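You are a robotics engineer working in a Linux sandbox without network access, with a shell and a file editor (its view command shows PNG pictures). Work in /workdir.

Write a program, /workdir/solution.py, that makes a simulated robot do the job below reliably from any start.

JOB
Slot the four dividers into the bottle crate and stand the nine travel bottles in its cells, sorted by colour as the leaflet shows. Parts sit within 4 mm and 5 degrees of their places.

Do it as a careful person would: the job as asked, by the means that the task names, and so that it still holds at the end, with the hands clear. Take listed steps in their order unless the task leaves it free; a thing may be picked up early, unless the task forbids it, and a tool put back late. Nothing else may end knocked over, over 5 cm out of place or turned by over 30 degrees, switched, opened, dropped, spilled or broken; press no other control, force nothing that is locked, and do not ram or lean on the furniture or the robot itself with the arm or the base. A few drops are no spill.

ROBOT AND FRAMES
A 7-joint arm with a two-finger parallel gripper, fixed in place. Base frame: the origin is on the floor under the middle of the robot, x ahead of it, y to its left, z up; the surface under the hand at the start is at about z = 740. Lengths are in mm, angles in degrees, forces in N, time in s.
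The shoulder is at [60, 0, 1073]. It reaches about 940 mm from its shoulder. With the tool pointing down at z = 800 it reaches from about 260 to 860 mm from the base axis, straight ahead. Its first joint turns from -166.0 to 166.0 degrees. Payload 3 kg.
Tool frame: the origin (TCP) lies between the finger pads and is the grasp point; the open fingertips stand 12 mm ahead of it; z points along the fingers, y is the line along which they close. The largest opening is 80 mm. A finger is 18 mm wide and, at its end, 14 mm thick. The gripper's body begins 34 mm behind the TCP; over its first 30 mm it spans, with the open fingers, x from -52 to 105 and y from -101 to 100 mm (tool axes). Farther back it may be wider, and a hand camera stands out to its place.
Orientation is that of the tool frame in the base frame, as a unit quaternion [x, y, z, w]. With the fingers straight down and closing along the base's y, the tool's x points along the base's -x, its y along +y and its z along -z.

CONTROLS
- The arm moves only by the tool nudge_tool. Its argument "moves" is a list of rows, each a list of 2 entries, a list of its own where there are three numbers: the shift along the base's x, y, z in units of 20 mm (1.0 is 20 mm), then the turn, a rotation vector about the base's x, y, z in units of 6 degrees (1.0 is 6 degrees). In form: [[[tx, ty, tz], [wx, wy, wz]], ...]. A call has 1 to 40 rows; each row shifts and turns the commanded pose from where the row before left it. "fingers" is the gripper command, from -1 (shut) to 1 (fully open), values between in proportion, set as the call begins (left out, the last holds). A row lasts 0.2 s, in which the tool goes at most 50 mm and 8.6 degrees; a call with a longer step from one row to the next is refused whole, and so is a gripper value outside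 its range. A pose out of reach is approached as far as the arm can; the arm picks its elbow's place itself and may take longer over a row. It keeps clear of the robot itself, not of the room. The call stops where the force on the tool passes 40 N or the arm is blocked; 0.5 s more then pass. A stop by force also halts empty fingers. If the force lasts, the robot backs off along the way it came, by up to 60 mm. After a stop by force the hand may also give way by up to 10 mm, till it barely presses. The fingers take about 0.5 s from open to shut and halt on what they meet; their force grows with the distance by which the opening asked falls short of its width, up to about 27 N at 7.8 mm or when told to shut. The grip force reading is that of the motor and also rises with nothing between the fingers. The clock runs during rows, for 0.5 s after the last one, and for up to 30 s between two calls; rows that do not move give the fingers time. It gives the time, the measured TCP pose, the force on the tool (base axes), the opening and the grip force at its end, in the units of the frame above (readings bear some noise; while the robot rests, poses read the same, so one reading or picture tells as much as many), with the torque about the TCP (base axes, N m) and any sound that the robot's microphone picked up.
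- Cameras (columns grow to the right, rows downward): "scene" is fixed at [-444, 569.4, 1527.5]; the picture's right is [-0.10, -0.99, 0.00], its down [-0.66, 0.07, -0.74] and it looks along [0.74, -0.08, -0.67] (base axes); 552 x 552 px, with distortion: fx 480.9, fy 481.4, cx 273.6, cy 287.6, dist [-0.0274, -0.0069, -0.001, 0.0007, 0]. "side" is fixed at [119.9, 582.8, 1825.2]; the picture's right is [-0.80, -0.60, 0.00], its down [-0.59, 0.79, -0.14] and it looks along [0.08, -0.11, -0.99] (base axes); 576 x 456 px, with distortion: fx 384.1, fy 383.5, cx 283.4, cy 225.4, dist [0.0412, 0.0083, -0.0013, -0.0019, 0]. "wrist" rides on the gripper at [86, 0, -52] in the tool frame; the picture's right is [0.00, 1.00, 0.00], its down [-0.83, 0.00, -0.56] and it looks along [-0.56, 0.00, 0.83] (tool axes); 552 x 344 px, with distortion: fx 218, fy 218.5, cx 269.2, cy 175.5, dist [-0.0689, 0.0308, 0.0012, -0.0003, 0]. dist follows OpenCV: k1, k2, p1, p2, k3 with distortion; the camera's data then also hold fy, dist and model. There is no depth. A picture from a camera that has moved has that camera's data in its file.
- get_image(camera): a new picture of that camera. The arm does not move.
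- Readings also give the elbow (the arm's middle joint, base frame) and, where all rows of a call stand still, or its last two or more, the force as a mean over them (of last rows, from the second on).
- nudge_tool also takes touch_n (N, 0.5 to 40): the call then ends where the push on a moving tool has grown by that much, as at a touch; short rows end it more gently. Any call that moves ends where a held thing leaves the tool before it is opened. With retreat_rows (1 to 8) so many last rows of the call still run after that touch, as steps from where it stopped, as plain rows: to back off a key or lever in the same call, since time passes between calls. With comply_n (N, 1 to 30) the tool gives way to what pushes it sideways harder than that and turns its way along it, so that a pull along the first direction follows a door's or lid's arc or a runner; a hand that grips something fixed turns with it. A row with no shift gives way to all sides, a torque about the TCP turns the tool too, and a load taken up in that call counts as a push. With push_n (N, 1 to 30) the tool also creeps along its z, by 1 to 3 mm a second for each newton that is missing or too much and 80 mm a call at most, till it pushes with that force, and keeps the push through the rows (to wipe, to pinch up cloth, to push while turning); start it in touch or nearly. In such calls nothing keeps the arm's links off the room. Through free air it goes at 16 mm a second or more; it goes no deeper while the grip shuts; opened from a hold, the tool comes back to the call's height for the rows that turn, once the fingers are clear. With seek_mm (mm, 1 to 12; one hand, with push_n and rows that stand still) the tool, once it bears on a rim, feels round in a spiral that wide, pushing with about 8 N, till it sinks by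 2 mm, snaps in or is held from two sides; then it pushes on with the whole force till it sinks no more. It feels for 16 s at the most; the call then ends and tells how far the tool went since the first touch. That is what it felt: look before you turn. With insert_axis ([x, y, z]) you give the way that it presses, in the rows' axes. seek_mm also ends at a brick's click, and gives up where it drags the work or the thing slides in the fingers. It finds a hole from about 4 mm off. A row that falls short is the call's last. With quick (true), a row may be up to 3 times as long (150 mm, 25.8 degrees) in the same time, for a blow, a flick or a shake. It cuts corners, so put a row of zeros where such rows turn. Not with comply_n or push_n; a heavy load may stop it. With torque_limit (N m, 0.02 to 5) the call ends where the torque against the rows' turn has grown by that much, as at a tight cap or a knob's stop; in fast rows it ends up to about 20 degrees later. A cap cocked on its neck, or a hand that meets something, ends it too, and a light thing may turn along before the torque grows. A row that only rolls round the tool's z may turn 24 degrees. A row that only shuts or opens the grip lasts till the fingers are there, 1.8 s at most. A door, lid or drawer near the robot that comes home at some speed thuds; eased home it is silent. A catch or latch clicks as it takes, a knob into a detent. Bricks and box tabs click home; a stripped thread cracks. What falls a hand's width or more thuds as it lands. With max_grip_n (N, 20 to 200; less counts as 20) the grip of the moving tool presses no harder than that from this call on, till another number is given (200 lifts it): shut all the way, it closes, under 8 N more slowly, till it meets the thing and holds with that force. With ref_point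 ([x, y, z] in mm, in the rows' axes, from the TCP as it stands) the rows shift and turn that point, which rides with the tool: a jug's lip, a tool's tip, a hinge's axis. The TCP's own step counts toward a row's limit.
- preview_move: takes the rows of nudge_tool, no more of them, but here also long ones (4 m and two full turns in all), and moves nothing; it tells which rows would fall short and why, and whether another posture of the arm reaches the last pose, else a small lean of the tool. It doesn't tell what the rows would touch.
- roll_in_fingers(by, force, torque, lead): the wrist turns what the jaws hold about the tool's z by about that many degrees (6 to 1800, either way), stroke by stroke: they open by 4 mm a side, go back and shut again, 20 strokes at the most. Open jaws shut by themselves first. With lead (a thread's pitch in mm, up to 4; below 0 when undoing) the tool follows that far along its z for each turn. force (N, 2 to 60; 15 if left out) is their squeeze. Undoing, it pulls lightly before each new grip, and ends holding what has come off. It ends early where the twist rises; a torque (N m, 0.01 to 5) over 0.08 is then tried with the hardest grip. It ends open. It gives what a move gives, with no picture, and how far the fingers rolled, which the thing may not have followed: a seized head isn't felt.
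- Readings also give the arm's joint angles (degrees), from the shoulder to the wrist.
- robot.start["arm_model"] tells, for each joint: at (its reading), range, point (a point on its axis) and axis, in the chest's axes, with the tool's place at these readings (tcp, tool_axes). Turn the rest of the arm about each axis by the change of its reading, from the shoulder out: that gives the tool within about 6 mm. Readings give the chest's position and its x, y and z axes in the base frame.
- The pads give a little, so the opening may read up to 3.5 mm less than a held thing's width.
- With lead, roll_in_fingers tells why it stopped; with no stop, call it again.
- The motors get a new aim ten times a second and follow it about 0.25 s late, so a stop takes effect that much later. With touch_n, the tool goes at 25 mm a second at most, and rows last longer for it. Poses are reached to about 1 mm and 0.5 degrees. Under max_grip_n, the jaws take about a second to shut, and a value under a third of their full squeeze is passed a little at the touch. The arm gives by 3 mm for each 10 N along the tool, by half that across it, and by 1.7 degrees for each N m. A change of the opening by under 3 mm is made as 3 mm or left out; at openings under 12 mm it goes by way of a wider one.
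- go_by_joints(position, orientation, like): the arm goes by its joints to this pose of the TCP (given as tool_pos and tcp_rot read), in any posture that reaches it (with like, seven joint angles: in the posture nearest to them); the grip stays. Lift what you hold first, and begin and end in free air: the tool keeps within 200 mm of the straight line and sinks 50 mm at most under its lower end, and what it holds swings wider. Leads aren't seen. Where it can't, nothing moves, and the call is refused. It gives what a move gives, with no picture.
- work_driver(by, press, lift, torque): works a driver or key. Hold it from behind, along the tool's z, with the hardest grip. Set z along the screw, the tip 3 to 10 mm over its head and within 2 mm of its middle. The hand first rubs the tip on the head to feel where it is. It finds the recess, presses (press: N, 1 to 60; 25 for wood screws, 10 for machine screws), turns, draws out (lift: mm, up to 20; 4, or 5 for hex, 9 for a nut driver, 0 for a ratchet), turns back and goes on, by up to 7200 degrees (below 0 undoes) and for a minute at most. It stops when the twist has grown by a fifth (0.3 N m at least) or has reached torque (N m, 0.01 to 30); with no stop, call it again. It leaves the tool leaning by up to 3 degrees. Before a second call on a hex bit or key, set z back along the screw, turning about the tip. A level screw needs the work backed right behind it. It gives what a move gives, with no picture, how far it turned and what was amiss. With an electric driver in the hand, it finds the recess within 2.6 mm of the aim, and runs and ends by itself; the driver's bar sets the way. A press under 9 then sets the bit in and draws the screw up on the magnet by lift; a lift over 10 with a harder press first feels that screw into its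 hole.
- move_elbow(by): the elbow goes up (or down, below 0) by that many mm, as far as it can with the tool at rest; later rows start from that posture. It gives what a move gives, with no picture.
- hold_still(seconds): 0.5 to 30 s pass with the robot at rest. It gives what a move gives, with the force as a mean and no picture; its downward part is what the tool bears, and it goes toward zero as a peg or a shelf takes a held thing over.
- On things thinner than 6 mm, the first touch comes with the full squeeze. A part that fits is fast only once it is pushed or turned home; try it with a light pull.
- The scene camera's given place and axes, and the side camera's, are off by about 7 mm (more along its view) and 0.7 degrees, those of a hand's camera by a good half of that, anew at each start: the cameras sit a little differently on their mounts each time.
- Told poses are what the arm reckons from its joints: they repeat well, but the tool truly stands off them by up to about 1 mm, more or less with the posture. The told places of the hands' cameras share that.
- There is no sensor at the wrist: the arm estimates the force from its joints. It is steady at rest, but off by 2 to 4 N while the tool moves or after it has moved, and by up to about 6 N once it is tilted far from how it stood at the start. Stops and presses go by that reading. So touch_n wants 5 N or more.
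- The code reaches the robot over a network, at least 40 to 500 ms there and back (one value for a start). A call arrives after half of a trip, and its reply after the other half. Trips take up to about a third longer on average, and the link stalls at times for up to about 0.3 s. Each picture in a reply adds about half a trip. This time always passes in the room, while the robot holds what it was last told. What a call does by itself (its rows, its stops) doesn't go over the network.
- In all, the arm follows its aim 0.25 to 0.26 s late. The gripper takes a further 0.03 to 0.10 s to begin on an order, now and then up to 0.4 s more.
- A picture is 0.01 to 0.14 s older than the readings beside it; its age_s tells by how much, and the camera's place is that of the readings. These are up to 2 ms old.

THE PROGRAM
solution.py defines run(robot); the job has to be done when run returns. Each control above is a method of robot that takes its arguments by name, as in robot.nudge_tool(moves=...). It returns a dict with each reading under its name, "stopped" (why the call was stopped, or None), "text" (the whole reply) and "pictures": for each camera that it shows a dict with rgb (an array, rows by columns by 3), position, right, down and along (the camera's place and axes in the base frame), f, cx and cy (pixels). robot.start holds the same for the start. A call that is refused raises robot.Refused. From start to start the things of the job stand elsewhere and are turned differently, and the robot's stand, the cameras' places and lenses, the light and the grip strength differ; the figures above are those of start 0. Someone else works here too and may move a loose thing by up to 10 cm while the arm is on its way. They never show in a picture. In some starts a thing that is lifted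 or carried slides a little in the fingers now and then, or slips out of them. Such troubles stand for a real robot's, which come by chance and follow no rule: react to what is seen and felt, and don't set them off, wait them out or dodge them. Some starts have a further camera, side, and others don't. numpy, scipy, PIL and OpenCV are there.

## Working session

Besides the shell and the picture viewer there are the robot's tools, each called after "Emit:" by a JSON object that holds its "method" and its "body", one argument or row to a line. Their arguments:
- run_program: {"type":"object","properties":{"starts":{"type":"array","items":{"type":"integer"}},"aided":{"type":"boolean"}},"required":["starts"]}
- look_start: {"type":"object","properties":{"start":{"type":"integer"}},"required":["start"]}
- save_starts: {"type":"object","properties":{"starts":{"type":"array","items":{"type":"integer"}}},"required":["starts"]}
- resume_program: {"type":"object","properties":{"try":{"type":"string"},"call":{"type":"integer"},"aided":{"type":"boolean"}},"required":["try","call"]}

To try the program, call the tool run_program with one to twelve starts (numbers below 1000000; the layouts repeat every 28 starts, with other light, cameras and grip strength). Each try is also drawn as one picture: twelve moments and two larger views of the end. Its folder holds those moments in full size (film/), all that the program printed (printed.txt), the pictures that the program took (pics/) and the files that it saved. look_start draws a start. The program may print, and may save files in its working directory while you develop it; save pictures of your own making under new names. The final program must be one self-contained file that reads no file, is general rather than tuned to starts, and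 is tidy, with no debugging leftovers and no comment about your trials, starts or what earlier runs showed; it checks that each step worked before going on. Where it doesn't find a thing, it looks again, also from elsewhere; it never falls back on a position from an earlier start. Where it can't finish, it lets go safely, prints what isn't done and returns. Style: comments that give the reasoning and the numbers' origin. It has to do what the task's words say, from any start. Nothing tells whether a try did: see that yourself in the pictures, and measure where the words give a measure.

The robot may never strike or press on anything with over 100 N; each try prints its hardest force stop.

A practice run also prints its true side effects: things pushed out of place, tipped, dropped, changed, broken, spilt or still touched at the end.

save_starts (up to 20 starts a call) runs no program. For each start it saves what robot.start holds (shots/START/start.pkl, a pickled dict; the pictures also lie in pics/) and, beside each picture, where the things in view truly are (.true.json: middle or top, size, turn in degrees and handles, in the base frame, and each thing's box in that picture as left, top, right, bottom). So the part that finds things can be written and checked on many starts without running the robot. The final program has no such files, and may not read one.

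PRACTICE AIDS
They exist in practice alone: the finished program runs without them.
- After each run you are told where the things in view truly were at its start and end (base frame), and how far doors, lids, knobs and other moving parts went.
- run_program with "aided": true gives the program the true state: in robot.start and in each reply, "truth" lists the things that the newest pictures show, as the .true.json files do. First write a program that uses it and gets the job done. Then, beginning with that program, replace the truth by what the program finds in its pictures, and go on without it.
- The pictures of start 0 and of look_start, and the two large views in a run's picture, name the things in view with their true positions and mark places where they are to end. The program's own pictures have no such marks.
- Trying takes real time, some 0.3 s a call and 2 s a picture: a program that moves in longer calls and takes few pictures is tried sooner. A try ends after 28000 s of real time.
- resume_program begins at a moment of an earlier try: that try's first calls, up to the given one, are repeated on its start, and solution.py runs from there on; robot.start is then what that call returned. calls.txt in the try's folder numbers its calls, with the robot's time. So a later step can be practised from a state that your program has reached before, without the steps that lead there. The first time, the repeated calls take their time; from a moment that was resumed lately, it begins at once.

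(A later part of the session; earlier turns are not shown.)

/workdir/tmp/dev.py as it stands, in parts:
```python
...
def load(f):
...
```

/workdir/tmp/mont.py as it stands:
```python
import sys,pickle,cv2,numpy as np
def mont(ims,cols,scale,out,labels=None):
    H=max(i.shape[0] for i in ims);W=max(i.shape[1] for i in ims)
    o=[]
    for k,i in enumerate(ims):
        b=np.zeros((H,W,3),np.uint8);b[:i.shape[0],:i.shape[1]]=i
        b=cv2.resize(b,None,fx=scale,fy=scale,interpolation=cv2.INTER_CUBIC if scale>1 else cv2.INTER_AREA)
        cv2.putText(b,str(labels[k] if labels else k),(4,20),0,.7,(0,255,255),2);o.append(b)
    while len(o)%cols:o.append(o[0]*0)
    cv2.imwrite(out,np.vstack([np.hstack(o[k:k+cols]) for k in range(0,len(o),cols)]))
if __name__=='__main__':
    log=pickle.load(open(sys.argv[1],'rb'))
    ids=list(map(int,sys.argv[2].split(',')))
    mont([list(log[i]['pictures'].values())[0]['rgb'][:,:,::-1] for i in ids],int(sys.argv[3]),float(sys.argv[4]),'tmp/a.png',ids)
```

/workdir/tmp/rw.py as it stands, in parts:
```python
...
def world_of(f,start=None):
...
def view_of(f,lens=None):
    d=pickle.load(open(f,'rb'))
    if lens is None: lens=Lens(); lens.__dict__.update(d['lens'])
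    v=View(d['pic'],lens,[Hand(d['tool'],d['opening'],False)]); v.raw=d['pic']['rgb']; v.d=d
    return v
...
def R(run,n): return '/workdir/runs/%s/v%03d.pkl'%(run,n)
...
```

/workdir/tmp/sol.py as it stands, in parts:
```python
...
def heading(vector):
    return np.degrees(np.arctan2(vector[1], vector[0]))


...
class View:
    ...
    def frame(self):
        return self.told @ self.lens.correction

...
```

```bash
cd /workdir && cat tmp/harness.py tmp/sm.py build.py tmp/rw.py tmp/ed.py
```

```text
"""dev instrumentation: logs to trace.txt, saves views"""
import time,pickle,traceback,numpy as np,cv2,os
np.set_printoptions(precision=2,suppress=True,linewidth=200)
def install(G):
    Job,Arm,World,Scout,Planner=G['Job'],G['Arm'],G['World'],G['Scout'],G['Planner']; S=dict(t0=time.time(),truth=[],n=0,t=0,job=None,views=[],call=0)
    out=open('trace.txt','w')
    def log(*a): print('%4d %4d c%d'%(time.time()-S['t0'],S['t'],S['call']),*a,file=out,flush=True)
    G['log']=log
    def err(th):
        D=isinstance(th,G['Divider']); name='crate' if isinstance(th,G['Crate']) else getattr(th,'kind',None)
        c=G['apply'](th.frame,(0,0,-35 if D else 27 if name=='crate' else 0))
        T=[t for t in S['truth'] if name and name in t['name']]
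        s='%s@%s tilt%.1f'%(name,c.round(1),G['tilt_of'](th.frame))
        if T:
            t=min(T,key=lambda t:np.linalg.norm(c-t['centre']))
            s+=' err%s yaw%.1f ttilt%s'%(((c-t['centre'])@th.frame[:3,:3]).round(1),G['wrap'](G['heading'](th.frame[:3,0])-t['yaw'],180),t['tilt'])
        return s
    class R:
        def __init__(s,r): s.r=r; s.start=r.start; s.Refused=r.Refused
        def __getattr__(s,k):
            f=getattr(s.r,k)
            def g(**kw):
                S['call']+=1
                try: x=f(**kw)
                except s.r.Refused as e: log('   ! refused',k,str(e)[:80],{a:np.round(b,2) for a,b in kw.items() if a!='moves'},S.get('joints')); raise
                S['t']=x.get('t',S['t']); S['joints']=x.get('joint angles')
                if k=='get_image': S['truth']=x.get('truth',[]); S['pic']=x['pictures']['wrist']
                elif x.get('stopped') or any('reach' in kk or 'sound' in kk for kk in x): log('   !',k,(x.get('stopped') or '').replace('the force on the tool changed by as much as was asked','TOUCH').split(';')[0],[ (kk,x[kk]) for kk in x if 'reach' in kk or 'sound' in kk],x['tool_pos'],x['wrist_force'],x['ft_torque'],x['finger_gap'])
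                return x
            return g
    def wrapm(cls,name,before=None,after=None):
        f=getattr(cls,name)
        def g(self,*a,**k):
            if before: before(self,*a,**k)
            r=f(self,*a,**k)
            if after: after(self,r,*a,**k)
            return r
        setattr(cls,name,g)
    def after_look(j,v,*a,**k):
        v.raw=S['pic']['rgb']; v.n=S['n']; S['n']+=1; S['last']=v
        pickle.dump(dict(pic=S['pic'],tool=j.arm.tool,opening=j.arm.opening,truth=S['truth'],lens=j.world.lens.__dict__,
             things=[(type(t).__name__,getattr(t,'kind',None),t.frame) for t in j.world.things()],
             table=j.world.table and (j.world.table.outline.corners,j.world.table.height),held=j.world.held and (type(j.world.held).__name__,j.world.held.kind,j.world.held.frame)),open('v%03d.pkl'%v.n,'wb'))
    wrapm(Scout,'look',after=after_look)
    wrapm(Scout,'survey',lambda j:log('survey from v%d'%S['n']),lambda j,r:log('surveyed to v%d'%S['n'],dict(+j.world.missing()),np.round(j.azimuths),'table %.1f'%j.world.table.height,'boards',len(j.world.boards),bool(j.world.leaflet),[(p.kind,round(G['tilt_of'](p.frame))) for p in j.world.loose if G['tilt_of'](p.frame)>5]))
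    def pm(j,m,place):
        if not m: return log('NOMOVE',place)
        t=m.part.frame@m.grip.frame; u=m.goal.frame@m.grip.held
        log('MOVE',place,m.part.kind,m.part.position.round(),'tilt %d'%G['tilt_of'](m.part.frame),'grip',m.grip.frame[:3,3].round(),'w %d'%m.grip.width,'open %d'%m.opening,'lean %d/%d'%(G['tool_lean'](t),G['tool_lean'](u)),'->',m.goal.place,m.goal.frame[:3,3].round(),'tilt %d'%G['tilt_of'](m.goal.frame),'d%d'%m.goal.drop)
    wrapm(Planner,'choose',after=pm)
    f0=G['fit']
    def fit(th,views,*a,**k):
        b=th.frame; r=f0(th,views,*a,**k)
        if S.get('quiet'): S['shares'].append(r)
        if 0<len(views)<=3 and hasattr(views[-1],'n') and not S.get('quiet'):
            d=G['inverse'](b)@th.frame
            log('   fit v%d'%views[-1].n,'%.2f'%r,'d',np.r_[d[:3,3],G['rotation_vector'](d)].round(1),err(th))
        return r
    G['fit']=fit
    def lb(j): S['quiet']=True; S['h0']=j.world.grip.held
    def la(j,r):
        S['quiet']=False; d=j.world.grip.held; d=G['inverse'](d)@S['h0']
        log('   held v%d'%r.n,'%.2f/%d'%(max(S['shares']),len(S['shares'])),'d',np.r_[d[:3,3],G['rotation_vector'](d)].round(1),err(j.world.held)); S['shares']=[]
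    wrapm(Scout,'look_at_held',lb,la); S['shares']=[]
    wrapm(G['Room'],'shortcut',after=lambda s,r,*a:log('   shortcut',r and len(r)))
    wrapm(Arm,'grip',after=lambda a,r:log('   grip',a.opening,a.force))
    wrapm(Arm,'set_fingers',after=lambda a,r,o:None)
    def am(w,r,place,views):
        F=w.crate.place(*place); T=[t for t in S['truth'] if 'travel' in t['name']]; C=[t for t in S['truth'] if 'crate' in t['name']]; e=''
        if T and C:
            t=min(T,key=lambda t:np.linalg.norm(F[:3,3]-t['centre'])); Fc=G['upright'](*C[0]['centre'],C[0]['yaw']+(0 if abs(G['wrap'](C[0]['yaw']-G['heading'](F[:3,0])))<90 else 180))
            p=G['apply'](G['inverse'](Fc),t['centre']); e='true(%.1f,%.1f) yaw %.1f'%(G['wrap'](p[0],61),G['wrap'](p[1],40),G['wrap'](t['yaw']-C[0]['yaw'],180))
        d=G['inverse'](F)@r; log('   CELL',place,'(%.1f,%.1f) yaw %.1f'%(d[0,3],d[1,3],G['heading'](d[:3,0])),e)
    wrapm(World,'measure',after=am)
    run0=G['run']; pr=print
    def myprint(*a): S['quiet']=False; S['shares']=[]; log('PRINT',*a)
    G['print']=myprint
    def run(robot):
        try: run0(R(robot))
        except BaseException: log(traceback.format_exc()); raise
        log('END')
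    G['run']=run
"""compact summary of runs: one token per move, troubles spelled out"""
import sys,re,glob
for pat in sys.argv[1:]:
  for d in sorted(glob.glob('/workdir/runs/'+pat+'*')):
    out=[]; cells={}
    for l in open(d+'/trace.txt'):
        c=re.search(r' c(\d+) ',l); c=c and c.group(1)
        if ' MOVE ' in l:
            m=re.search(r"\) (\w+) \[.*?\] tilt (\d+) grip .* w (\d+) .*lean (\S+) -> (None|\('\w+', (-?\d)\)).*tilt (\d+) d(\d+)",l)
            k,t,w,le,pl,row,t2,dr=m.groups()
            out.append('%s%s%s%s%s'%(k[0],row if row else '~' if w=='0' else '*' if int(t2)<8 else '_','x' if 44<int(w)<51 else '','(t%s)'%t if int(t)>8 else '','d'+dr if int(dr)>2 else ''))
        elif 'NOMOVE' in l: out.append('NOMOVE')
        elif 'PRINT' in l and 'no way was' not in l: out.append('\n     c%s[%s]'%(c,l.split('PRINT ')[1].replace('Looking again: ','').replace('is no longer where it was','GONE').strip()[:70]))
        elif 'surveyed' in l:
            m=re.search(r'to v(\d+) (\{.*?\}).*boards (\d) (\w+) (.*)',l); out.append('<v%s%s%s%s%s>'%(m[1],m[2].replace('{}',''),'' if m[3]=='2' else ' b'+m[3],'' if m[4]=='True' else ' NOLEAF',re.sub(r"[()'\[\], ]|ink|eal|range",'',m[5]).join('  ').rstrip()))
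        elif 'refused' in l: out.append('REFUSED')
        elif '! nudge' in l: out.append('!' if 'TOUCH' in l else '\n     c%s!!%s'%(c,l.split('nudge_tool')[1][:50]))
        elif '! go_by' in l: out.append('!!go')
        elif ' held ' in l:
            v=[float(x) for x in re.search(r'd \[(.*?)\]',l)[1].split()]
            if max(map(abs,v[:3]))>4 or max(map(abs,v[3:]))>4: out.append('slid(c%s %.0f,%.0f,r%.0f,%.0f)'%(c,v[0],v[2],v[4],v[5]))
        elif 'CELL' in l:
            m=re.search(r"CELL \('(\w)\w+', (-?\d)\) \((\S+),(\S+)\) yaw (\S+)",l); cells[m[1]+m[2]]=((float(m[3])**2+float(m[4])**2)**.5,abs(float(m[5])))
        elif 'Traceback' in l: out.append('CRASH')
        elif ' END' in l: out.append('END %ss'%l.split()[0])
    print(d.split('/')[-1],' '.join(out),'| off %.1f yaw %.1f'%tuple(max(v[i] for v in cells.values()) for i in (0,1)) if cells else '')
import glob,sys
s=''.join(open(f).read() for f in sorted(glob.glob('/workdir/src/*.py')))
s=s.rstrip()+'\n'
open('/workdir/tmp/sol.py','w').write(s)
if len(sys.argv)>1:
    if sys.argv[1]=='dev': s+=open('/workdir/tmp/devtail.py').read()
    open('/workdir/solution.py','w').write(s)
print(s.count('\n'),'lines')
"""rebuild a world from a saved view"""
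from dev import *
START=pickle.load(open('/workdir/shots/12/start.pkl','rb')) if glob.glob('/workdir/shots/12/start.pkl') else None
def world_of(f,start=None):
    d=pickle.load(open(f,'rb')); w=World(); w.lens.__dict__.update(d['lens'])
    for c,k,fr in d['things']:
        if c=='Crate': w.crate=Crate(fr)
        elif c=='Leaflet': w.leaflet=Leaflet(fr)
        elif c=='Board': w.boards.append(Board(fr))
        else: w.loose.append((Bottle if c=='Bottle' else Divider)(fr,k))
    for p in list(w.loose):
        for pl in PLACES:
            if pl[0]==p.kind and w.crate and w.sits_in(p,pl): w.loose.remove(p); w.placed[pl]=p; break
    w.table=d.get('table') and Table(d['table'][0])
    if w.table: w.table.height=d['table'][1]
    return w,d
def view_of(f,lens=None):
    d=pickle.load(open(f,'rb'))
    if lens is None: lens=Lens(); lens.__dict__.update(d['lens'])
    v=View(d['pic'],lens,[Hand(d['tool'],d['opening'],False)]); v.raw=d['pic']['rgb']; v.d=d
    return v
def mk(c,k,fr): return {'Crate':Crate,'Leaflet':Leaflet,'Board':Board}[c](fr) if k is None else (Bottle if c=='Bottle' else Divider)(fr,k)
def truth_part(d,kind,near):
    T=[t for t in d['truth'] if kind in t['name']]
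    return min(T,key=lambda t:np.linalg.norm(np.array(t['centre'])-near))
def R(run,n): return '/workdir/runs/%s/v%03d.pkl'%(run,n)
def crop(v,im,p,half=(110,110),scale=2):
    c=(v.project(np.array([p],float))[0][0]*scale).astype(int); h=np.array(half)*scale
    c=np.clip(c,h,np.array(im.shape[1::-1])-h); return im[c[1]-h[1]:c[1]+h[1],c[0]-h[0]:c[0]+h[0]]
def sub(p,a,b):
    p='/workdir/src/'+p; s=open(p).read(); assert s.count(a)==1,(p,s.count(a),a); open(p,'w').write(s.replace(a,b))
def between(p,a,b,new):
    p='/workdir/src/'+p; s=open(p).read(); i=s.index(a); j=s.index(b,i) if b else len(s); open(p,'w').write(s[:i]+new+s[j:])
```

```bash
cd /workdir && python3 tmp/sm.py 013; ls runs/013_start25 | head -20; grep -n "short" runs/013_start25/trace.txt | head -90 | cut -c1-220
```

```text
013_start12 <v23> l1 l-1 s1 s-1 p1 slid(c176 3,5,r-1,0) p-1 p0 t1 t-1 !!go 
     c265[the part slipped out of the fingers.] <v100 t96> t-1d28 slid(c314 5,2,r-1,0) t_(t96) t*(t90) t0x o1 o-1 o0x slid(c442 0,0,r-0,-5) END 405s | off 1.6 yaw 1.5
013_start25 <v29 p91t88> t_(t87) l1 l-1 ! s1 s-1 
     c183[the fingers missed the short divider.] <v76 p91t92> s-1 slid(c221 -7,-2,r1,-0) ! ! ! ! ! ! ! ! ! 
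     c292[the short divider did not go down into its place.] <v121 p90t92> ! ! ! ! ! ! ! ! ! 
     c403[the short divider did not go down into its place.] <v170 p90t92> p1 p-1 p_(t90) p*(t90) 
     c512!! stopped in row 38: the held thing left the tool [ 
     c512[the part slipped out of the fingers.] <v205 t92p91> t* p~(t90) ! <v224 t92p91> p_(t91) p*(t90) 
     c620!! stopped in row 6: the held thing left the tool [] 
     c620[the part slipped out of the fingers.] <v243 t92p92> p_(t91) p*(t90) p0 slid(c692 1,8,r1,1) t1 t-1 t_(t91) ! t*(t89) 
     c777!! stopped in row 10: the held thing left the tool [ 
     c777[the part slipped out of the fingers.] <v290 t91> t_(t90) t*(t90) 
     c831!! stopped in row 15: the held thing left the tool [ 
     c831[the part slipped out of the fingers.] 
     c832!!  [('out of reach, approached as far as the arm ca <v309 t91> t_(t90) ! t*(t91) t0x o1 o-1 o0x END 892s | off 2.3 yaw 2.6
013_start3 <v20 p91o44> o*(t44) l1 l-1 s1 s-1 ! p1 p-1 NOMOVE <v85 p91> p~(t91) ! <v102 p91> NOMOVE <v117 p91> t1 p_(t90) p*(t91) t-1 t0 o1 o-1 o0x p0x END 608s | off 1.3 yaw 1.8
013_start6 <v20 t57o45> t_(t57) l1 l-1 s1 s-1 ! ! p1 p-1 slid(c221 0,15,r0,0) p0 t1 t-1xd4 t*(t90) t0x o1 o-1 o_(t45) o*(t90) o0x slid(c435 -2,-0,r0,-5) END 430s | off 1.7 yaw 1.0
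calls.txt
film
film.png
pics
printed.txt
solution.py
trace.txt
v000.pkl
v001.pkl
v002.pkl
v003.pkl
v004.pkl
v005.pkl
v006.pkl
v007.pkl
v008.pkl
v009.pkl
v010.pkl
v011.pkl
v012.pkl
7:  99  133 c77    shortcut None
50: 179  280 c153 MOVE ('short', 1) short [110. 733. 818.] tilt 0 grip [  0.   0. -22.] w 3 open 21 lean 0/0 -> ('short', 1) [344. 471. 820.] tilt 0 d0
51: 181  284 c156    fit v56 0.83 d [ -2.5 -10.2  -0.   -5.8   0.   -0.4] short@[117.9 744.6 783.5] tilt5.8 err[-2.1 -2.6  0.3] yaw-0.7 ttilt3
52: 183  293 c158    fit v57 0.56 d [ 0.6 -0.5  0.1 -2.3 -0.  -1.8] short@[118.1 746.4 783.8] tilt8.0 err[-1.4 -4.5  0.2] yaw-2.5 ttilt3
54: 189  305 c164    held v58 0.94/1 d [-2.2  0.4 -0.1  0.   0.  -0. ] short@[ 345.6  472.  1047.8] tilt0.1 err[1.1 0.3 0.8] yaw-0.1 ttilt0
56: 196  315 c168    held v59 0.97/1 d [ 0.2  0.1 -0.   0.  -0.   0.1] short@[343.5 470.4 860.1] tilt0.1 err[1.4 0.6 1.1] yaw-0.0 ttilt0
58: 201  326 c175    fit v61 0.94 d [ 0.9  0.9 -0.1 -0.2 -0.3 -0. ] short@[344.  472.2 784.2] tilt0.4 err[2.2 0.9 0.2] yaw-0.1 ttilt0
60: 201  326 c175 MOVE ('short', -1) short [124. 660. 818.] tilt 0 grip [  0.   0. -22.] w 3 open 21 lean 0/0 -> ('short', -1) [300. 514. 820.] tilt 0 d0
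61: 203  330 c178    fit v62 0.65 d [ 9.4 12.9  0.   2.1  0.  -2.3] short@[109.6 650.5 783.4] tilt2.1 err[ 6.1 35.4 -0.9] yaw0.2 ttilt4
62: 206  340 c180    fit v63 0.36 d [19.1 -0.1 -0.   2.4 -0.   0.1] short@[ 92.2 658.5 783.4] tilt2.4 err[25.4 35.3 -1.1] yaw0.3 ttilt4
64: 207  346 c183 PRINT Looking again: the fingers missed the short divider.
67: 229  374 c209 MOVE ('short', -1) short [131. 684. 818.] tilt 0 grip [  0.   0. -22.] w 3 open 21 lean 0/0 -> ('short', -1) [301. 514. 820.] tilt 0 d0
68: 232  390 c213    fit v76 0.79 d [-3.5  4.5 -0.  -2.9  0.  -0. ] short@[133.3 680.3 783.4] tilt2.9 err[-2.9 -1.7  0.3] yaw0.2 ttilt4
69: 235  399 c215    fit v77 0.76 d [-4.3 -2.6  0.  -1.5  0.  -0.3] short@[137.9 680.1 783.4] tilt1.5 err[-7.2 -3.5  0.3] yaw-0.1 ttilt4
71: 241  411 c221    held v78 0.96/2 d [-6.8  0.6 -1.7 -0.   0.6 -0.1] short@[ 305.3  518.6 1049.5] tilt0.6 err[-0.8  0.2  1.5] yaw0.1 ttilt0
73: 247  421 c225    held v79 0.93/1 d [ 0.6 -0.2  0.1 -0.  -0.  -0.1] short@[299.8 514.1 860.5] tilt0.0 err[-0.8  0.9  1.5] yaw-0.2 ttilt1
75: 248  422 c227    held v80 0.91/1 d [ 0.2 -0.3  0.1 -0.  -0.   0. ] short@[300.3 514.  860.5] tilt0.3 err[-1.2  1.2  1.5] yaw0.2 ttilt0
78: 250  424 c229    held v81 0.91/1 d [-0.1  0.1  0.   0.  -0.   0. ] short@[300.3 513.9 828.9] tilt0.2 err[-0.5  0.4  0.9] yaw0.1 ttilt1
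80: 252  427 c232    held v82 0.94/1 d [ 0.4  0.1  0.   0.  -0.  -0.1] short@[299.8 514.1 860.3] tilt0.2 err[-0.8  0.9  1.3] yaw-0.3 ttilt0
82: 253  428 c234    held v83 0.85/1 d [ 0.  -0.2  0.   0.  -0.   0. ] short@[299.7 514.5 860.5] tilt0.4 err[-1.2  0.6  1.5] yaw0.3 ttilt0
85: 256  431 c236    held v84 0.91/1 d [-0.5  0.2  0.   0.  -0.  -0. ] short@[299.9 514.8 829.7] tilt0.2 err[-0.9  0.7  1.7] yaw0.2 ttilt1
87: 258  433 c239    held v85 0.95/1 d [ 0.5 -0.3  0.1 -0.  -0.  -0. ] short@[300.2 513.2 860.1] tilt0.3 err[-1.8  0.7  1.1] yaw-0.2 ttilt0
89: 259  435 c241    held v86 0.93/1 d [-0.1 -0.1  0.  -0.  -0.  -0. ] short@[300.9 513.6 859.7] tilt0.2 err[-1.1  0.5  1.7] yaw-0.0 ttilt1
92: 261  437 c243    held v87 0.90/1 d [ 0.1  0.4  0.  -0.  -0.   0. ] short@[300.7 514.  829.6] tilt0.3 err[-0.9  0.9  1.7] yaw-0.0 ttilt1
94: 263  439 c246    held v88 0.89/1 d [-0.4 -0.  -0.   0.  -0.   0. ] short@[300.8 515.5 860.9] tilt0.3 err[-1.2  0.5  0.9] yaw-0.0 ttilt1
96: 264  441 c248    held v89 0.92/1 d [ 0.  -0.1  0.   0.  -0.   0. ] short@[301.3 514.7 861. ] tilt0.2 err[-1.4  1.   2. ] yaw-0.0 ttilt0
98: 265  442 c250    held v90 0.94/1 d [-0.   0.2  0.  -0.  -0.   0. ] short@[300.9 515.  859.9] tilt0.3 err[-0.7  0.7  0.9] yaw0.1 ttilt1
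101: 267  444 c252    held v91 0.96/1 d [-0.3  0.1 -0.   0.  -0.   0. ] short@[301.6 515.8 829.4] tilt0.3 err[-1.2  0.8  1.4] yaw0.0 ttilt1
103: 269  447 c255    held v92 0.92/1 d [ 0.2 -0.1  0.   0.  -0.   0. ] short@[298.8 513.1 860.4] tilt0.4 err[-0.7  0.9  1.4] yaw0.0 ttilt1
105: 270  448 c257    held v93 0.94/1 d [-0.2 -0.1  0.  -0.  -0.  -0.1] short@[300.1 513.9 860.5] tilt0.1 err[-0.7  0.6  1.5] yaw-0.1 ttilt0
107: 271  449 c259    held v94 0.93/1 d [ 0. -0.  0.  0. -0.  0.] short@[300.1 513.5 860.5] tilt0.0 err[-0.3  1.   1.5] yaw-0.1 ttilt0
110: 273  452 c261    held v95 0.97/1 d [ 0.1  0.1  0.   0.  -0.  -0. ] short@[299.2 513.3 827.3] tilt0.1 err[-1.1  1.5  1.3] yaw-0.1 ttilt1
112: 276  454 c264    held v96 0.89/1 d [-0.1  0.3  0.  -0.  -0.   0. ] short@[299.9 514.4 860. ] tilt0.1 err[-0.5  1.1  1. ] yaw0.3 ttilt1
115: 277  457 c266    held v97 0.93/1 d [ 0.6 -0.6  0.1 -0.  -0.  -0.1] short@[299.8 514.3 828.8] tilt0.2 err[-1.4  0.3  0.8] yaw0.4 ttilt1
117: 280  459 c269    held v98 0.93/1 d [ 0.   0.1  0.  -0.  -0.   0.1] short@[299.9 514.4 861.2] tilt0.2 err[-1.9  1.1  1.2] yaw0.6 ttilt1
119: 281  461 c271    held v99 0.93/1 d [ 0.4  0.1  0.1 -0.  -0.  -0. ] short@[299.9 513.6 860.1] tilt0.2 err[-1.8  1.2  1.1] yaw0.5 ttilt1
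121: 282  462 c273    held v100 0.90/1 d [-0.3 -0.4  0.  -0.  -0.  -0. ] short@[300.7 514.7 860.6] tilt0.4 err[-1.1  0.7  1.6] yaw0.5 ttilt1
123: 283  463 c275    held v101 0.93/1 d [-0.2  0.7 -0.   0.  -0.   0. ] short@[299.9 513.9 860.4] tilt0.5 err[-0.8  0.7  1.4] yaw0.6 ttilt1
126: 285  466 c277    held v102 0.94/1 d [-0.6 -0.7 -0.   0.  -0.   0. ] short@[301.1 514.8 829.2] tilt0.1 err[-0.8  0.6  1.2] yaw0.6 ttilt1
128: 287  468 c280    held v103 0.95/1 d [ 0.1  0.5 -0.   0.  -0.   0.1] short@[299.1 515.7 859.9] tilt0.1 err[-0.8  0.4  0.9] yaw0.5 ttilt1
130: 288  470 c282    held v104 0.94/1 d [ 0.4  0.1  0.  -0.  -0.   0. ] short@[298.7 515.3 860.4] tilt0.4 err[-0.7  1.1  1.4] yaw-0.0 ttilt0
133: 290  472 c284    held v105 0.93/1 d [-0.5  0.1 -0.   0.  -0.  -0.1] short@[300.1 516.5 829.3] tilt0.2 err[-0.3  1.   1.3] yaw-0.1 ttilt1
135: 292  474 c287    held v106 0.92/1 d [-0.2 -0.3 -0.   0.  -0.  -0. ] short@[301.8 513.9 860.4] tilt0.2 err[-0.2  1.5  0.4] yaw0.0 ttilt1
137: 294  476 c289    held v107 0.94/1 d [ 0.5 -0.5  0.1 -0.  -0.   0. ] short@[301.2 513.  861. ] tilt0.2 err[-0.5  0.6  1. ] yaw0.1 ttilt0
140: 295  477 c291    held v108 0.93/1 d [ 0.1  0.5  0.  -0.  -0.   0. ] short@[300.7 513.7 851.1] tilt0.2 err[-1.1  0.7  1.1] yaw0.1 ttilt0
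142: 296  478 c292 PRINT Looking again: the short divider did not go down into its place.
145: 324  512 c320    held v121 0.96/1 d [-1.6  0.2 -0.1  0.   0.  -0.1] short@[ 302.4  514.8 1048.1] tilt0.3 err[0.1 1.  1.1] yaw-0.2 ttilt1
147: 331  522 c324    held v122 0.94/1 d [ 0.9 -0.1  0.   0.  -0.   0. ] short@[300.5 514.1 859.6] tilt0.4 err[0.4 1.2 0.6] yaw-0.1 ttilt0
150: 333  525 c326    held v123 0.95/1 d [ 0.6  0.1  0.1 -0.  -0.  -0. ] short@[299.7 514.1 827.1] tilt0.4 err[-0.9  0.9  1.1] yaw-0.1 ttilt1
152: 335  528 c329    held v124 0.88/1 d [ 0.7 -0.2  0.1 -0.  -0.  -0. ] short@[299.7 514.7 860.4] tilt0.3 err[-1.2  0.7  1.4] yaw-0.3 ttilt1
154: 336  529 c331    held v125 0.95/1 d [-0.6  0.1 -0.   0.  -0.  -0. ] short@[300.9 515.  859.7] tilt0.2 err[-0.8  0.8  0.7] yaw-0.2 ttilt1
156: 338  530 c333    held v126 0.92/1 d [ 0.2 -0.3  0.  -0.  -0.   0.1] short@[299.3 514.9 860.4] tilt0.1 err[-1.3  1.1  0.4] yaw0.0 ttilt1
158: 339  532 c335    held v127 0.92/1 d [ 0.   0.3  0.  -0.  -0.  -0. ] short@[299.4 515.1 861. ] tilt0.1 err[-1.   1.2  1. ] yaw-0.3 ttilt1
161: 340  533 c337    held v128 0.86/1 d [-0.5 -0.  -0.   0.  -0.   0. ] short@[299.9 515.1 851. ] tilt0.1 err[-0.7  0.9  0. ] yaw-0.4 ttilt1
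163: 342  535 c340    held v129 0.93/1 d [-0.1  0.2 -0.   0.  -0.   0. ] short@[301.1 514.5 860. ] tilt0.4 err[-0.3  0.9  1. ] yaw-0.1 ttilt1
166: 344  538 c342    held v130 0.90/1 d [ 0.2 -0.4  0.  -0.  -0.  -0.1] short@[301.1 514.3 828.1] tilt0.2 err[-0.4  0.8  0.1] yaw-0.2 ttilt1
168: 346  540 c345    held v131 0.93/1 d [ 0.3  0.1  0.   0.  -0.  -0. ] short@[301.1 516.3 861.1] tilt0.4 err[-0.4  0.8  1.1] yaw-0.1 ttilt1
170: 347  542 c347    held v132 0.94/1 d [-0.1  0.4  0.   0.  -0.   0. ] short@[301.2 515.1 860. ] tilt0.2 err[-1.2  1.3  1. ] yaw0.1 ttilt1
172: 348  543 c349    held v133 0.92/1 d [ 0.2 -0.7  0.  -0.  -0.  -0. ] short@[300.9 515.4 860.9] tilt0.2 err[-0.5  1.1  0.9] yaw0.5 ttilt1
174: 349  544 c351    held v134 0.96/1 d [-0.4  0.2 -0.   0.  -0.  -0. ] short@[301.7 515.6 860.5] tilt0.3 err[-1.2  0.7  0.5] yaw-0.2 ttilt1
177: 351  547 c353    held v135 0.96/1 d [-0.   0.4 -0.   0.  -0.   0. ] short@[301.2 515.1 828.3] tilt0.2 err[-0.4  0.6  0.3] yaw-0.1 ttilt1
179: 354  549 c356    held v136 0.93/1 d [-0.3 -0.2 -0.   0.  -0.   0. ] short@[299.2 513.7 859.9] tilt0.3 err[-0.1  1.  -0.1] yaw-0.1 ttilt1
181: 355  551 c358    held v137 0.95/1 d [ 0.3 -0.1  0.  -0.  -0.  -0. ] short@[299.4 513.9 860.9] tilt0.4 err[-1.2  1.1  0.9] yaw0.5 ttilt1
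183: 356  552 c360    held v138 0.98/1 d [-0. -0.  0.  0. -0.  0.] short@[299.2 513.1 860.3] tilt0.2 err[-0.6  0.6  0.3] yaw0.0 ttilt1
185: 358  553 c362    held v139 0.92/1 d [-0.1  0.1  0.  -0.  -0.   0. ] short@[299.7 514.6 860.3] tilt0.4 err[-0.5  1.3  0.3] yaw-0.4 ttilt1
188: 360  556 c364    held v140 0.95/1 d [-0.4  0.3 -0.   0.  -0.  -0. ] short@[300.1 514.1 826.7] tilt0.2 err[-0.6  0.7  0.7] yaw-0.4 ttilt1
190: 362  558 c367    held v141 0.94/1 d [ 0.2 -0.1  0.1 -0.  -0.  -0. ] short@[299.6 514.1 859.9] tilt0.2 err[-0.9  1.1 -0.1] yaw0.5 ttilt1
192: 363  560 c369    held v142 0.96/1 d [-0.1 -0.1  0.   0.  -0.   0.1] short@[300.8 515.4 861.2] tilt0.1 err[-0.5  1.1  0.2] yaw0.5 ttilt1
194: 364  561 c371    held v143 0.94/1 d [ 0.2 -0.2  0.  -0.  -0.  -0. ] short@[299.9 513.4 860.3] tilt0.1 err[-0.5  1.1  0.3] yaw0.3 ttilt1
196: 365  562 c373    held v144 0.96/1 d [-0.2 -0.1 -0.   0.  -0.  -0.1] short@[300.9 515.  860.3] tilt0.3 err[-0.8  0.8  0.3] yaw0.2 ttilt1
199: 367  565 c375    held v145 0.94/1 d [ 0.4  0.2  0.1 -0.  -0.  -0.1] short@[300.5 514.9 827.4] tilt0.3 err[-1.1  1.   0.4] yaw0.3 ttilt2
201: 369  568 c378    held v146 0.88/1 d [-0.2 -0.3 -0.   0.  -0.  -0. ] short@[300.7 514.8 860.1] tilt0.3 err[-1.1  0.8  0.1] yaw0.4 ttilt2
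204: 371  570 c380    held v147 0.97/1 d [ 0.4  0.3  0.   0.  -0.  -0. ] short@[300.9 515.8 826.7] tilt0.3 err[-1.   0.6 -0.3] yaw0.4 ttilt2
206: 373  573 c383    held v148 0.85/1 d [ 0.4  0.2  0.  -0.  -0.   0.1] short@[298.7 516.7 860.5] tilt0.2 err[-1.1  0.7  0.5] yaw0.6 ttilt2
208: 374  574 c385    held v149 0.88/1 d [ 0.  -0.1  0.  -0.  -0.   0.1] short@[299.  514.7 860.6] tilt0.2 err[-1.6  1.2  0.6] yaw0.0 ttilt2
210: 375  575 c387    held v150 0.90/1 d [ 0.   0.3  0.  -0.  -0.  -0. ] short@[298.6 516.2 859.5] tilt0.1 err[-0.9  1.1 -0.5] yaw-0.0 ttilt2
212: 377  577 c389    held v151 0.87/1 d [-0.2 -0.5  0.   0.  -0.  -0. ] short@[299.4 515.2 860.8] tilt0.2 err[-1.   1.3 -0.2] yaw-0.1 ttilt2
215: 379  579 c391    held v152 0.91/8 d [-1.3  0.3 -0.   0.  -1.9  0. ] short@[300.7 517.1 826.2] tilt1.9 err[0.6 1.  0.2] yaw-0.1 ttilt3
217: 381  582 c394    held v153 0.93/1 d [ 0.7  0.   0.   0.  -0.   0. ] short@[301.2 513.  860.6] tilt0.1 err[-0.6  0.6 -0.4] yaw-0.1 ttilt1
219: 382  583 c396    held v154 0.93/1 d [-0.4  0.1 -0.   0.  -0.   0. ] short@[301.8 512.9 859.7] tilt0.2 err[ 0.5  0.8 -0.3] yaw-0.1 ttilt1
221: 384  585 c398    held v155 0.93/1 d [ 0.3 -0.   0.   0.  -0.  -0. ] short@[301.1 513.9 860.5] tilt0.4 err[-0.1  1.3  0.5] yaw-0.2 ttilt1
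223: 385  586 c400    held v156 0.96/1 d [ 0.4 -0.3  0.  -0.  -0.  -0. ] short@[300.7 512.9 860.5] tilt0.3 err[-1.   0.9  0.5] yaw-0.0 ttilt1
226: 387  588 c402    held v157 0.92/1 d [-1.2  0.3 -0.1  0.   0.   0.1] short@[301.9 513.9 829.2] tilt0.3 err[0.6 0.7 0.2] yaw-0.0 ttilt0
228: 388  590 c403 PRINT Looking again: the short divider did not go down into its place.
231: 416  623 c431    held v170 0.96/1 d [-0.4  0.2 -0.  -0.   0.  -0.1] short@[ 301.5  514.7 1047.5] tilt0.3 err[ 1.5  0.9 -0.4] yaw0.0 ttilt0
233: 422  633 c435    held v171 0.93/1 d [ 0.2 -0.   0.  -0.   0.   0.1] short@[299.6 514.2 860.1] tilt0.5 err[0.5 1.1 0. ] yaw-0.2 ttilt1
235: 427  645 c442    fit v173 0.96 d [ 0.7 -0.1 -0.  -0.1 -0.1 -0.2] short@[300.7 514.9 784.3] tilt0.2 err[1.8 0.9 0.3] yaw-0.3 ttilt0
265: 467  749 c494    shortcut 18
271: 481  790 c511    shortcut 22
280: 516  859 c547    shortcut 5
```

```bash
cd /workdir && cat tmp/dev.py; cd tmp; cat > a1.py <<'E'
from rw import *
run='013_start25'
for n in (30,50,56,57,58,61,62,63,76,77):
    d=pickle.load(open(R(run,n),'rb'))
    print(n,[(t['name'][:14],t['centre'],t['yaw'],t['tilt']) for t in d['truth'] if 'short' in t['name'] or 'rack' in t['name'] or 'holder' in t['name']])
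ims=[]
for n in (79,93,171):
    v=view_of(R(run,n)); w,d=world_of(R(run,n))
    print([(t['name'][:14],t['centre'],t['yaw'],t['tilt']) for t in d['truth'] if 'short' in t['name'] or 'crate' in t['name']], w.crate.frame[:3,3],heading(w.crate.frame[:3,0]))
E
python3 a1.py
```

```text
import sys,pickle,glob,time,json
sys.path.insert(0,'/workdir/tmp')
from sol import *
np.set_printoptions(precision=2,suppress=True,linewidth=170)
from mont import mont
def load(f):
    log=pickle.load(open(f,'rb')); lens=Lens(); views=[]; T={}
    for r in log:
        if 'wrist' not in r['pictures']: continue
        q=r['reading']; tool=pose(q['tool_pos'],Rotation.from_quat(q['tcp_rot']).as_matrix())
        h=Hand(tool,q['finger_gap'],False)
        v=View(r['pictures']['wrist'],lens,[h]); v.raw=r['pictures']['wrist']['rgb']; views.append(v)
        for t in r.get('truth',[]): T[(t['name'],tuple(t['centre']))]=t
    return lens,views,list(T.values())
def draw(v,things,scale=2,reach=None):
    im=cv2.resize(v.raw[:,:,::-1],None,fx=scale,fy=scale,interpolation=cv2.INTER_CUBIC)
    for t in things:
        pts,rates,off,cl,_=match_edges(t,v,things,reach or 2)
        for p,o,c in zip(v.project(pts)[0],off,cl):
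            cv2.circle(im,tuple(int(round(x*8)) for x in (p+.5)*scale-.5),8,(0,255,0) if abs(o)<1 and c>.1 else (0,0,255),-1,cv2.LINE_AA,3)
    return im
PAL={'table':(0,120,0),'teal':(255,255,0),'pink':(255,0,255),'orange':(0,140,255),'wood':(0,40,100),'board':(100,160,160),'neutral':(255,255,255)}
def classim(v):
    return np.clip(sum(v.classes[k][...,None]*np.array(c) for k,c in PAL.items()),0,255).astype(np.uint8)
30 [('short divider', [111.0, 732.0, 783.0], -22.0, 3), ('short divider', [125.0, 659.0, 783.0], -22.0, 3)]
50 [('short divider', [115.0, 743.0, 783.0], -22.0, 3), ('short divider', [130.0, 670.0, 783.0], -22.0, 2)]
56 [('short divider', [115.0, 743.0, 783.0], -22.0, 3), ('short divider', [130.0, 670.0, 783.0], -22.0, 2)]
57 [('short divider', [115.0, 743.0, 783.0], -22.0, 3), ('short divider', [130.0, 670.0, 783.0], -22.0, 2)]
58 [('short divider', [345.0, 471.0, 1047.0], -135.0, 0), ('short divider', [130.0, 680.0, 783.0], -25.0, 4)]
61 [('short divider', [343.0, 470.0, 784.0], -135.0, 0), ('short divider', [130.0, 680.0, 783.0], -25.0, 4)]
62 [('short divider', [343.0, 470.0, 784.0], -135.0, 0), ('short divider', [130.0, 680.0, 783.0], -25.0, 4)]
63 [('short divider', [343.0, 470.0, 784.0], -135.0, 0), ('short divider', [130.0, 680.0, 783.0], -25.0, 4)]
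76 [('short divider', [343.0, 470.0, 784.0], -135.0, 0), ('short divider', [130.0, 680.0, 783.0], -25.0, 4)]
77 [('short divider', [343.0, 470.0, 784.0], -135.0, 0), ('short divider', [130.0, 680.0, 783.0], -25.0, 4)]
[('short divider', [343.0, 470.0, 784.0], -135.0, 0), ('short divider', [301.0, 514.0, 859.0], -135.0, 1), ('bottle crate', [322.0, 491.0, 767.0], -45.0, 0)] [321.72 492.56 740.33] -44.994162557766636
[('short divider', [343.0, 470.0, 784.0], -135.0, 0), ('short divider', [301.0, 514.0, 859.0], -135.0, 0), ('bottle crate', [322.0, 491.0, 767.0], -45.0, 0)] [321.83 492.62 740.33] -45.02073307506386
[('short divider', [343.0, 470.0, 784.0], -135.0, 0), ('short divider', [300.0, 513.0, 860.0], -135.0, 1), ('bottle crate', [321.0, 491.0, 767.0], -45.0, 0)] [321.58 492.88 740.32] -45.100107888135334
```

```bash
cd /workdir/tmp; sed -n 1,66p ../runs/013_start25/trace.txt | cut -c1-200; cat mont.py; cat > a2.py <<'E'
from rw import *
run='013_start25'
ims=[]
for n in (56,57,62,63):
    v=view_of(R(run,n)); w,d=world_of(R(run,n))
    ims.append(cv2.resize(v.raw[:,:,::-1],None,fx=1,fy=1))
cv2.imwrite('a.png',np.vstack([np.hstack(ims[:2]),np.hstack(ims[2:])]))
E
python3 a2.py
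```

```text
   0    0 c0 survey from v0
  87   94 c69 surveyed to v29 {} [11. 33. 55. 77.] table 740.3 boards 2 True [('pink', 91), ('teal', 88)]
  90   94 c69 MOVE ('long', 1) teal [596. 505. 759.] tilt 87 grip [ 0.  0. 22.] w 52 open 70 lean 4/0 -> None [620.  80. 757.] tilt 89 d1
  94  115 c72    fit v29 0.98 d [ 0.4 -0.1  0.1  0.1  0.2  0. ] teal@[595.3 505.2 758.7] tilt87.7 err[0.7 0.6 1.1] yaw-0.3 ttilt87
  97  126 c74    fit v30 0.77 d [ 0.3 -1.1  0.4  0.7 -0.   0. ] teal@[595.4 505.8 757.7] tilt88.4 err[ 1.  -0.4  1.5] yaw-0.3 ttilt87
  98  131 c76    grip 49.3 [ 1.8 -0.3  1.1]
  99  133 c77    shortcut None
 110  158 c87    fit v33 0.81 d [ 0.7  1.2 -2.3  3.7  0.7  0.4] teal@[620.4  82.4 756.6] tilt93.7 err[ 0.6  1.5 -1.4] yaw-0.2 ttilt90
 114  158 c87 MOVE ('long', 1) long [173. 779. 818.] tilt 0 grip [-15.   0. -22.] w 3 open 21 lean 0/0 -> ('long', 1) [336. 507. 820.] tilt 0 d0
 117  169 c91    fit v34 0.98 d [0.3 0.7 0.  0.2 0.  0.1] long@[172.4 778.1 783.3] tilt0.2 err[ 0.5 -2.1  0.4] yaw-0.2 ttilt0
 120  179 c93    fit v35 0.94 d [ 0.5  0.2  0.1  0.  -0.  -0.1] long@[171.9 778.2 783.4] tilt0.0 err[ 1.  -2.   0.4] yaw-0.3 ttilt0
 121  184 c95    grip 2.5 [ 0.9 -1.8  1.9]
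 126  193 c99    held v36 0.89/1 d [ 1.1  0.8  0.  -0.   0.1 -0. ] long@[ 336.1  508.2 1047.5] tilt0.1 err[-0.8  1.   0.5] yaw0.2 ttilt0
 126  193 c99    fit v36 1.00 d [-0.2  0.2 -0.   0.   0.  -0.1] crate@[322.2 493.2 767.3] tilt0.0 err[-1.5  1.7  0.3] yaw-0.1 ttilt0
 133  203 c103    held v37 0.97/1 d [-0.  -0.3  0.   0.   0.1  0.1] long@[336.5 507.8 835.5] tilt0.1 err[-0.9  1.6  0.5] yaw-0.1 ttilt0
 133  203 c103    fit v37 1.00 d [-0.2 -0.3 -0.   0.  -0.   0. ] crate@[321.9 493.2 767.3] tilt0.0 err[-1.6  1.4  0.3] yaw-0.1 ttilt0
 134  205 c105    held v38 0.94/1 d [ 0.6 -0.4  0.  -0.   0.1 -0. ] long@[335.6 507.1 834.8] tilt0.1 err[-1.1  0.5  0.8] yaw-0.2 ttilt0
 134  205 c105    fit v38 1.00 d [-0.1 -0.2  0.   0.  -0.  -0. ] crate@[321.7 493.1 767.3] tilt0.0 err[-1.7  1.2  0.3] yaw-0.1 ttilt0
 136  206 c107    held v39 0.97/1 d [-0.5  0.5  0.  -0.  -0.  -0.1] long@[335.8 507.2 835.9] tilt0.1 err[-0.9  0.7 -0.1] yaw-0.1 ttilt0
 136  206 c107    fit v39 1.00 d [ 0.2  0.2  0.   0.  -0.  -0. ] crate@[321.9 493.1 767.3] tilt0.0 err[-1.5  1.4  0.3] yaw-0.1 ttilt0
 140  216 c114    fit v41 0.85 d [-0.4 -0.5  2.8  0.  -0.   0.1] long@[335.8 507.3 787.1] tilt0.0 err[-1.1  0.7  3.1] yaw-0.0 ttilt0
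 141  216 c114    fit v41 1.00 d [ 0.   0.1 -0.   0.  -0.  -0. ] crate@[322.  493.1 767.3] tilt0.0 err[-1.5  1.5  0.3] yaw-0.1 ttilt0
 145  216 c114 MOVE ('long', -1) long [159. 848. 818.] tilt 0 grip [-60.   0. -22.] w 3 open 21 lean 15/9 -> ('long', -1) [308. 479. 820.] tilt 0 d0
 148  227 c117    fit v42 0.94 d [ 1.  -2.4  0.  -0.1 -0.  -0.1] long@[159.2 851.  783.3] tilt0.1 err[ 0.6 -1.9  0.3] yaw-0.3 ttilt0
 150  236 c119    fit v43 0.96 d [ 0.6  0.6  0.  -0.4  0.   0. ] long@[158.4 850.8 783.4] tilt0.4 err[ 1.2 -1.5  0.4] yaw-0.3 ttilt0
 152  241 c121    grip 2.8 [ 3.5  1.9 -0.8]
 157  248 c125    held v44 0.93/1 d [-0.9 -0.4 -0.   0.  -0.  -0. ] long@[ 307.2  479.2 1045.5] tilt0.1 err[ 1.4 -0.2 -2.5] yaw0.2 ttilt1
 157  248 c125    fit v44 0.99 d [ 0.5  0.  -0.   0.  -0.   0. ] crate@[322.4 492.8 767.3] tilt0.0 err[-1.   1.5  0.3] yaw-0.0 ttilt0
 164  259 c129    held v45 0.90/1 d [-0.6  0.3 -0.   0.  -0.   0. ] long@[307.2 479.  835.4] tilt0.0 err[ 2.  -0.9 -2.6] yaw0.2 ttilt1
 164  259 c129    fit v45 0.98 d [ 0.  -0.2 -0.   0.   0.   0. ] crate@[322.3 492.6 767.3] tilt0.0 err[-0.9  1.3  0.3] yaw-0.0 ttilt0
 165  260 c131    held v46 0.93/1 d [-0.  -0.1 -0.  -0.   0.  -0.1] long@[308.4 478.1 834.9] tilt0.1 err[ 1.9 -1.  -2.1] yaw-0.3 ttilt1
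 165  260 c131    fit v46 1.00 d [ 0.1 -0.2 -0.  -0.   0.   0. ] crate@[322.2 492.4 767.3] tilt0.0 err[-0.9  1.1  0.3] yaw0.0 ttilt0
 167  261 c133    held v47 0.95/1 d [-0.4  0.3 -0.   0.   0.   0. ] long@[307.8 478.4 835.1] tilt0.3 err[ 2.5 -0.9 -1.9] yaw0.2 ttilt1
 167  261 c133    fit v47 0.99 d [-0.3  0.1 -0.   0.   0.  -0. ] crate@[322.1 492.7 767.3] tilt0.0 err[-1.1  1.2  0.3] yaw-0.0 ttilt0
 168  263 c135    held v48 0.93/1 d [ 0.2 -0.5  0.   0.  -0.  -0. ] long@[308.2 478.5 835.8] tilt0.3 err[ 2.3 -1.2 -2.2] yaw-0.2 ttilt1
 168  263 c135    fit v48 0.99 d [-0. -0.  0.  0. -0.  0.] crate@[322.  492.7 767.3] tilt0.0 err[-1.1  1.2  0.3] yaw0.0 ttilt0
 169  264 c136    ! nudge_tool stopped in row 1: TOUCH [] [351.3, 435.0, 840.6] [0.6, 0.3, 1.0] [-0.33, 0.13, -0.42] 2.5
 169  264 c137    held v49 0.93/1 d [-0.3  0.3 -0.  -0.   0.   0. ] long@[307.9 479.  825.8] tilt0.5 err[ 2.2 -0.6 -2.2] yaw-0.2 ttilt1
 169  264 c137    fit v49 0.97 d [ 0.2  0.2 -0.   0.   0.  -0. ] crate@[322.3 492.6 767.3] tilt0.0 err[-1.   1.4  0.3] yaw-0.0 ttilt0
 171  267 c140    held v50 0.97/1 d [0.8 0.4 0.  0.  0.  0. ] long@[308.1 477.3 835.7] tilt0.2 err[ 2.3 -1.  -1.3] yaw-0.1 ttilt1
 171  267 c140    fit v50 1.00 d [-0.  -0.1 -0.  -0.   0.   0. ] crate@[322.2 492.6 767.3] tilt0.0 err[-1.   1.3  0.3] yaw0.0 ttilt0
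 172  268 c142    held v51 0.92/1 d [-0.6 -0.3 -0.   0.  -0.  -0. ] long@[306.7 478.7 835.1] tilt0.2 err[ 2.2 -0.3 -1.9] yaw-0.2 ttilt1
 172  268 c142    fit v51 0.99 d [-0.2 -0.2 -0.   0.   0.  -0. ] crate@[321.9 492.6 767.3] tilt0.0 err[-1.2  1.   0.3] yaw0.0 ttilt0
 173  269 c144    held v52 0.95/1 d [-0.  -0.5 -0.   0.   0.  -0.1] long@[308.1 477.9 835.1] tilt0.1 err[ 2.  -0.7 -1.9] yaw0.1 ttilt1
 173  269 c144    fit v52 0.99 d [ 0.2  0.4  0.   0.   0.  -0. ] crate@[322.3 492.7 767.3] tilt0.0 err[-1.   1.4  0.3] yaw0.0 ttilt0
 175  270 c146    held v53 1.00/1 d [-0.2  0.4 -0.   0.   0.   0.1] long@[307.5 478.1 835.8] tilt0.2 err[ 1.8 -1.1 -2.2] yaw0.1 ttilt1
 175  270 c146    fit v53 0.98 d [-0.2 -0.3 -0.   0.   0.   0. ] crate@[322.  492.6 767.3] tilt0.0 err[-1.1  1.2  0.3] yaw0.0 ttilt0
 179  280 c153    fit v55 0.85 d [ 0.5  1.1 -0.3  1.  -0.   0.1] long@[306.7 477.7 784. ] tilt1.0 err[ 2.2 -0.3  0. ] yaw0.1 ttilt0
 179  280 c153    fit v55 0.98 d [ 0.5 -0.1 -0.  -0.   0.  -0.1] crate@[322.3 492.2 767.3] tilt0.0 err[-0.6  1.1  0.3] yaw-0.1 ttilt0
 179  280 c153 MOVE ('short', 1) short [110. 733. 818.] tilt 0 grip [  0.   0. -22.] w 3 open 21 lean 0/0 -> ('short', 1) [344. 471. 820.] tilt 0 d0
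 181  284 c156    fit v56 0.83 d [ -2.5 -10.2  -0.   -5.8   0.   -0.4] short@[117.9 744.6 783.5] tilt5.8 err[-2.1 -2.6  0.3] yaw-0.7 ttilt3
 183  293 c158    fit v57 0.56 d [ 0.6 -0.5  0.1 -2.3 -0.  -1.8] short@[118.1 746.4 783.8] tilt8.0 err[-1.4 -4.5  0.2] yaw-2.5 ttilt3
 184  298 c160    grip 2.8 [ 0.5 -1.3  0.3]
 189  305 c164    held v58 0.94/1 d [-2.2  0.4 -0.1  0.   0.  -0. ] short@[ 345.6  472.  1047.8] tilt0.1 err[1.1 0.3 0.8] yaw-0.1 ttilt0
 189  305 c164    fit v58 0.93 d [-0.3  0.1  0.   0.  -0.   0. ] crate@[322.2 492.5 767.3] tilt0.0 err[-0.9  1.2  0.3] yaw-0.1 ttilt0
 196  315 c168    held v59 0.97/1 d [ 0.2  0.1 -0.   0.  -0.   0.1] short@[343.5 470.4 860.1] tilt0.1 err[1.4 0.6 1.1] yaw-0.0 ttilt0
 196  315 c168    fit v59 0.93 d [-0.1 -0.3  0.   0.   0.   0. ] crate@[321.9 492.4 767.3] tilt0.0 err[-1.   0.9  0.3] yaw-0.0 ttilt0
 201  326 c175    fit v61 0.94 d [ 0.9  0.9 -0.1 -0.2 -0.3 -0. ] short@[344.  472.2 784.2] tilt0.4 err[2.2 0.9 0.2] yaw-0.1 ttilt0
 201  326 c175    fit v61 0.97 d [-0.2  0.1  0.   0.   0.  -0. ] crate@[321.9 492.6 767.3] tilt0.0 err[-1.2  1.   0.3] yaw-0.0 ttilt0
 201  326 c175 MOVE ('short', -1) short [124. 660. 818.] tilt 0 grip [  0.   0. -22.] w 3 open 21 lean 0/0 -> ('short', -1) [300. 514. 820.] tilt 0 d0
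 203  330 c178    fit v62 0.65 d [ 9.4 12.9  0.   2.1  0.  -2.3] short@[109.6 650.5 783.4] tilt2.1 err[ 6.1 35.4 -0.9] yaw0.2 ttilt4
 206  340 c180    fit v63 0.36 d [19.1 -0.1 -0.   2.4 -0.   0.1] short@[ 92.2 658.5 783.4] tilt2.4 err[25.4 35.3 -1.1] yaw0.3 ttilt4
 207  345 c182    grip 0.0 [ 1.7 -0.2  1. ]
 207  346 c183 PRINT Looking again: the fingers missed the short divider.
 207  346 c183 survey from v64
 228  374 c209 surveyed to v76 {} [11. 33. 55. 77.] table 740.3 boards 2 True [('pink', 91), ('teal', 92)]
import sys,pickle,cv2,numpy as np
def mont(ims,cols,scale,out,labels=None):
    H=max(i.shape[0] for i in ims);W=max(i.shape[1] for i in ims)
    o=[]
    for k,i in enumerate(ims):
        b=np.zeros((H,W,3),np.uint8);b[:i.shape[0],:i.shape[1]]=i
        b=cv2.resize(b,None,fx=scale,fy=scale,interpolation=cv2.INTER_CUBIC if scale>1 else cv2.INTER_AREA)
        cv2.putText(b,str(labels[k] if labels else k),(4,20),0,.7,(0,255,255),2);o.append(b)
    while len(o)%cols:o.append(o[0]*0)
    cv2.imwrite(out,np.vstack([np.hstack(o[k:k+cols]) for k in range(0,len(o),cols)]))
if __name__=='__main__':
    log=pickle.load(open(sys.argv[1],'rb'))
    ids=list(map(int,sys.argv[2].split(',')))
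    mont([list(log[i]['pictures'].values())[0]['rgb'][:,:,::-1] for i in ids],int(sys.argv[3]),float(sys.argv[4]),'tmp/a.png',ids)
```

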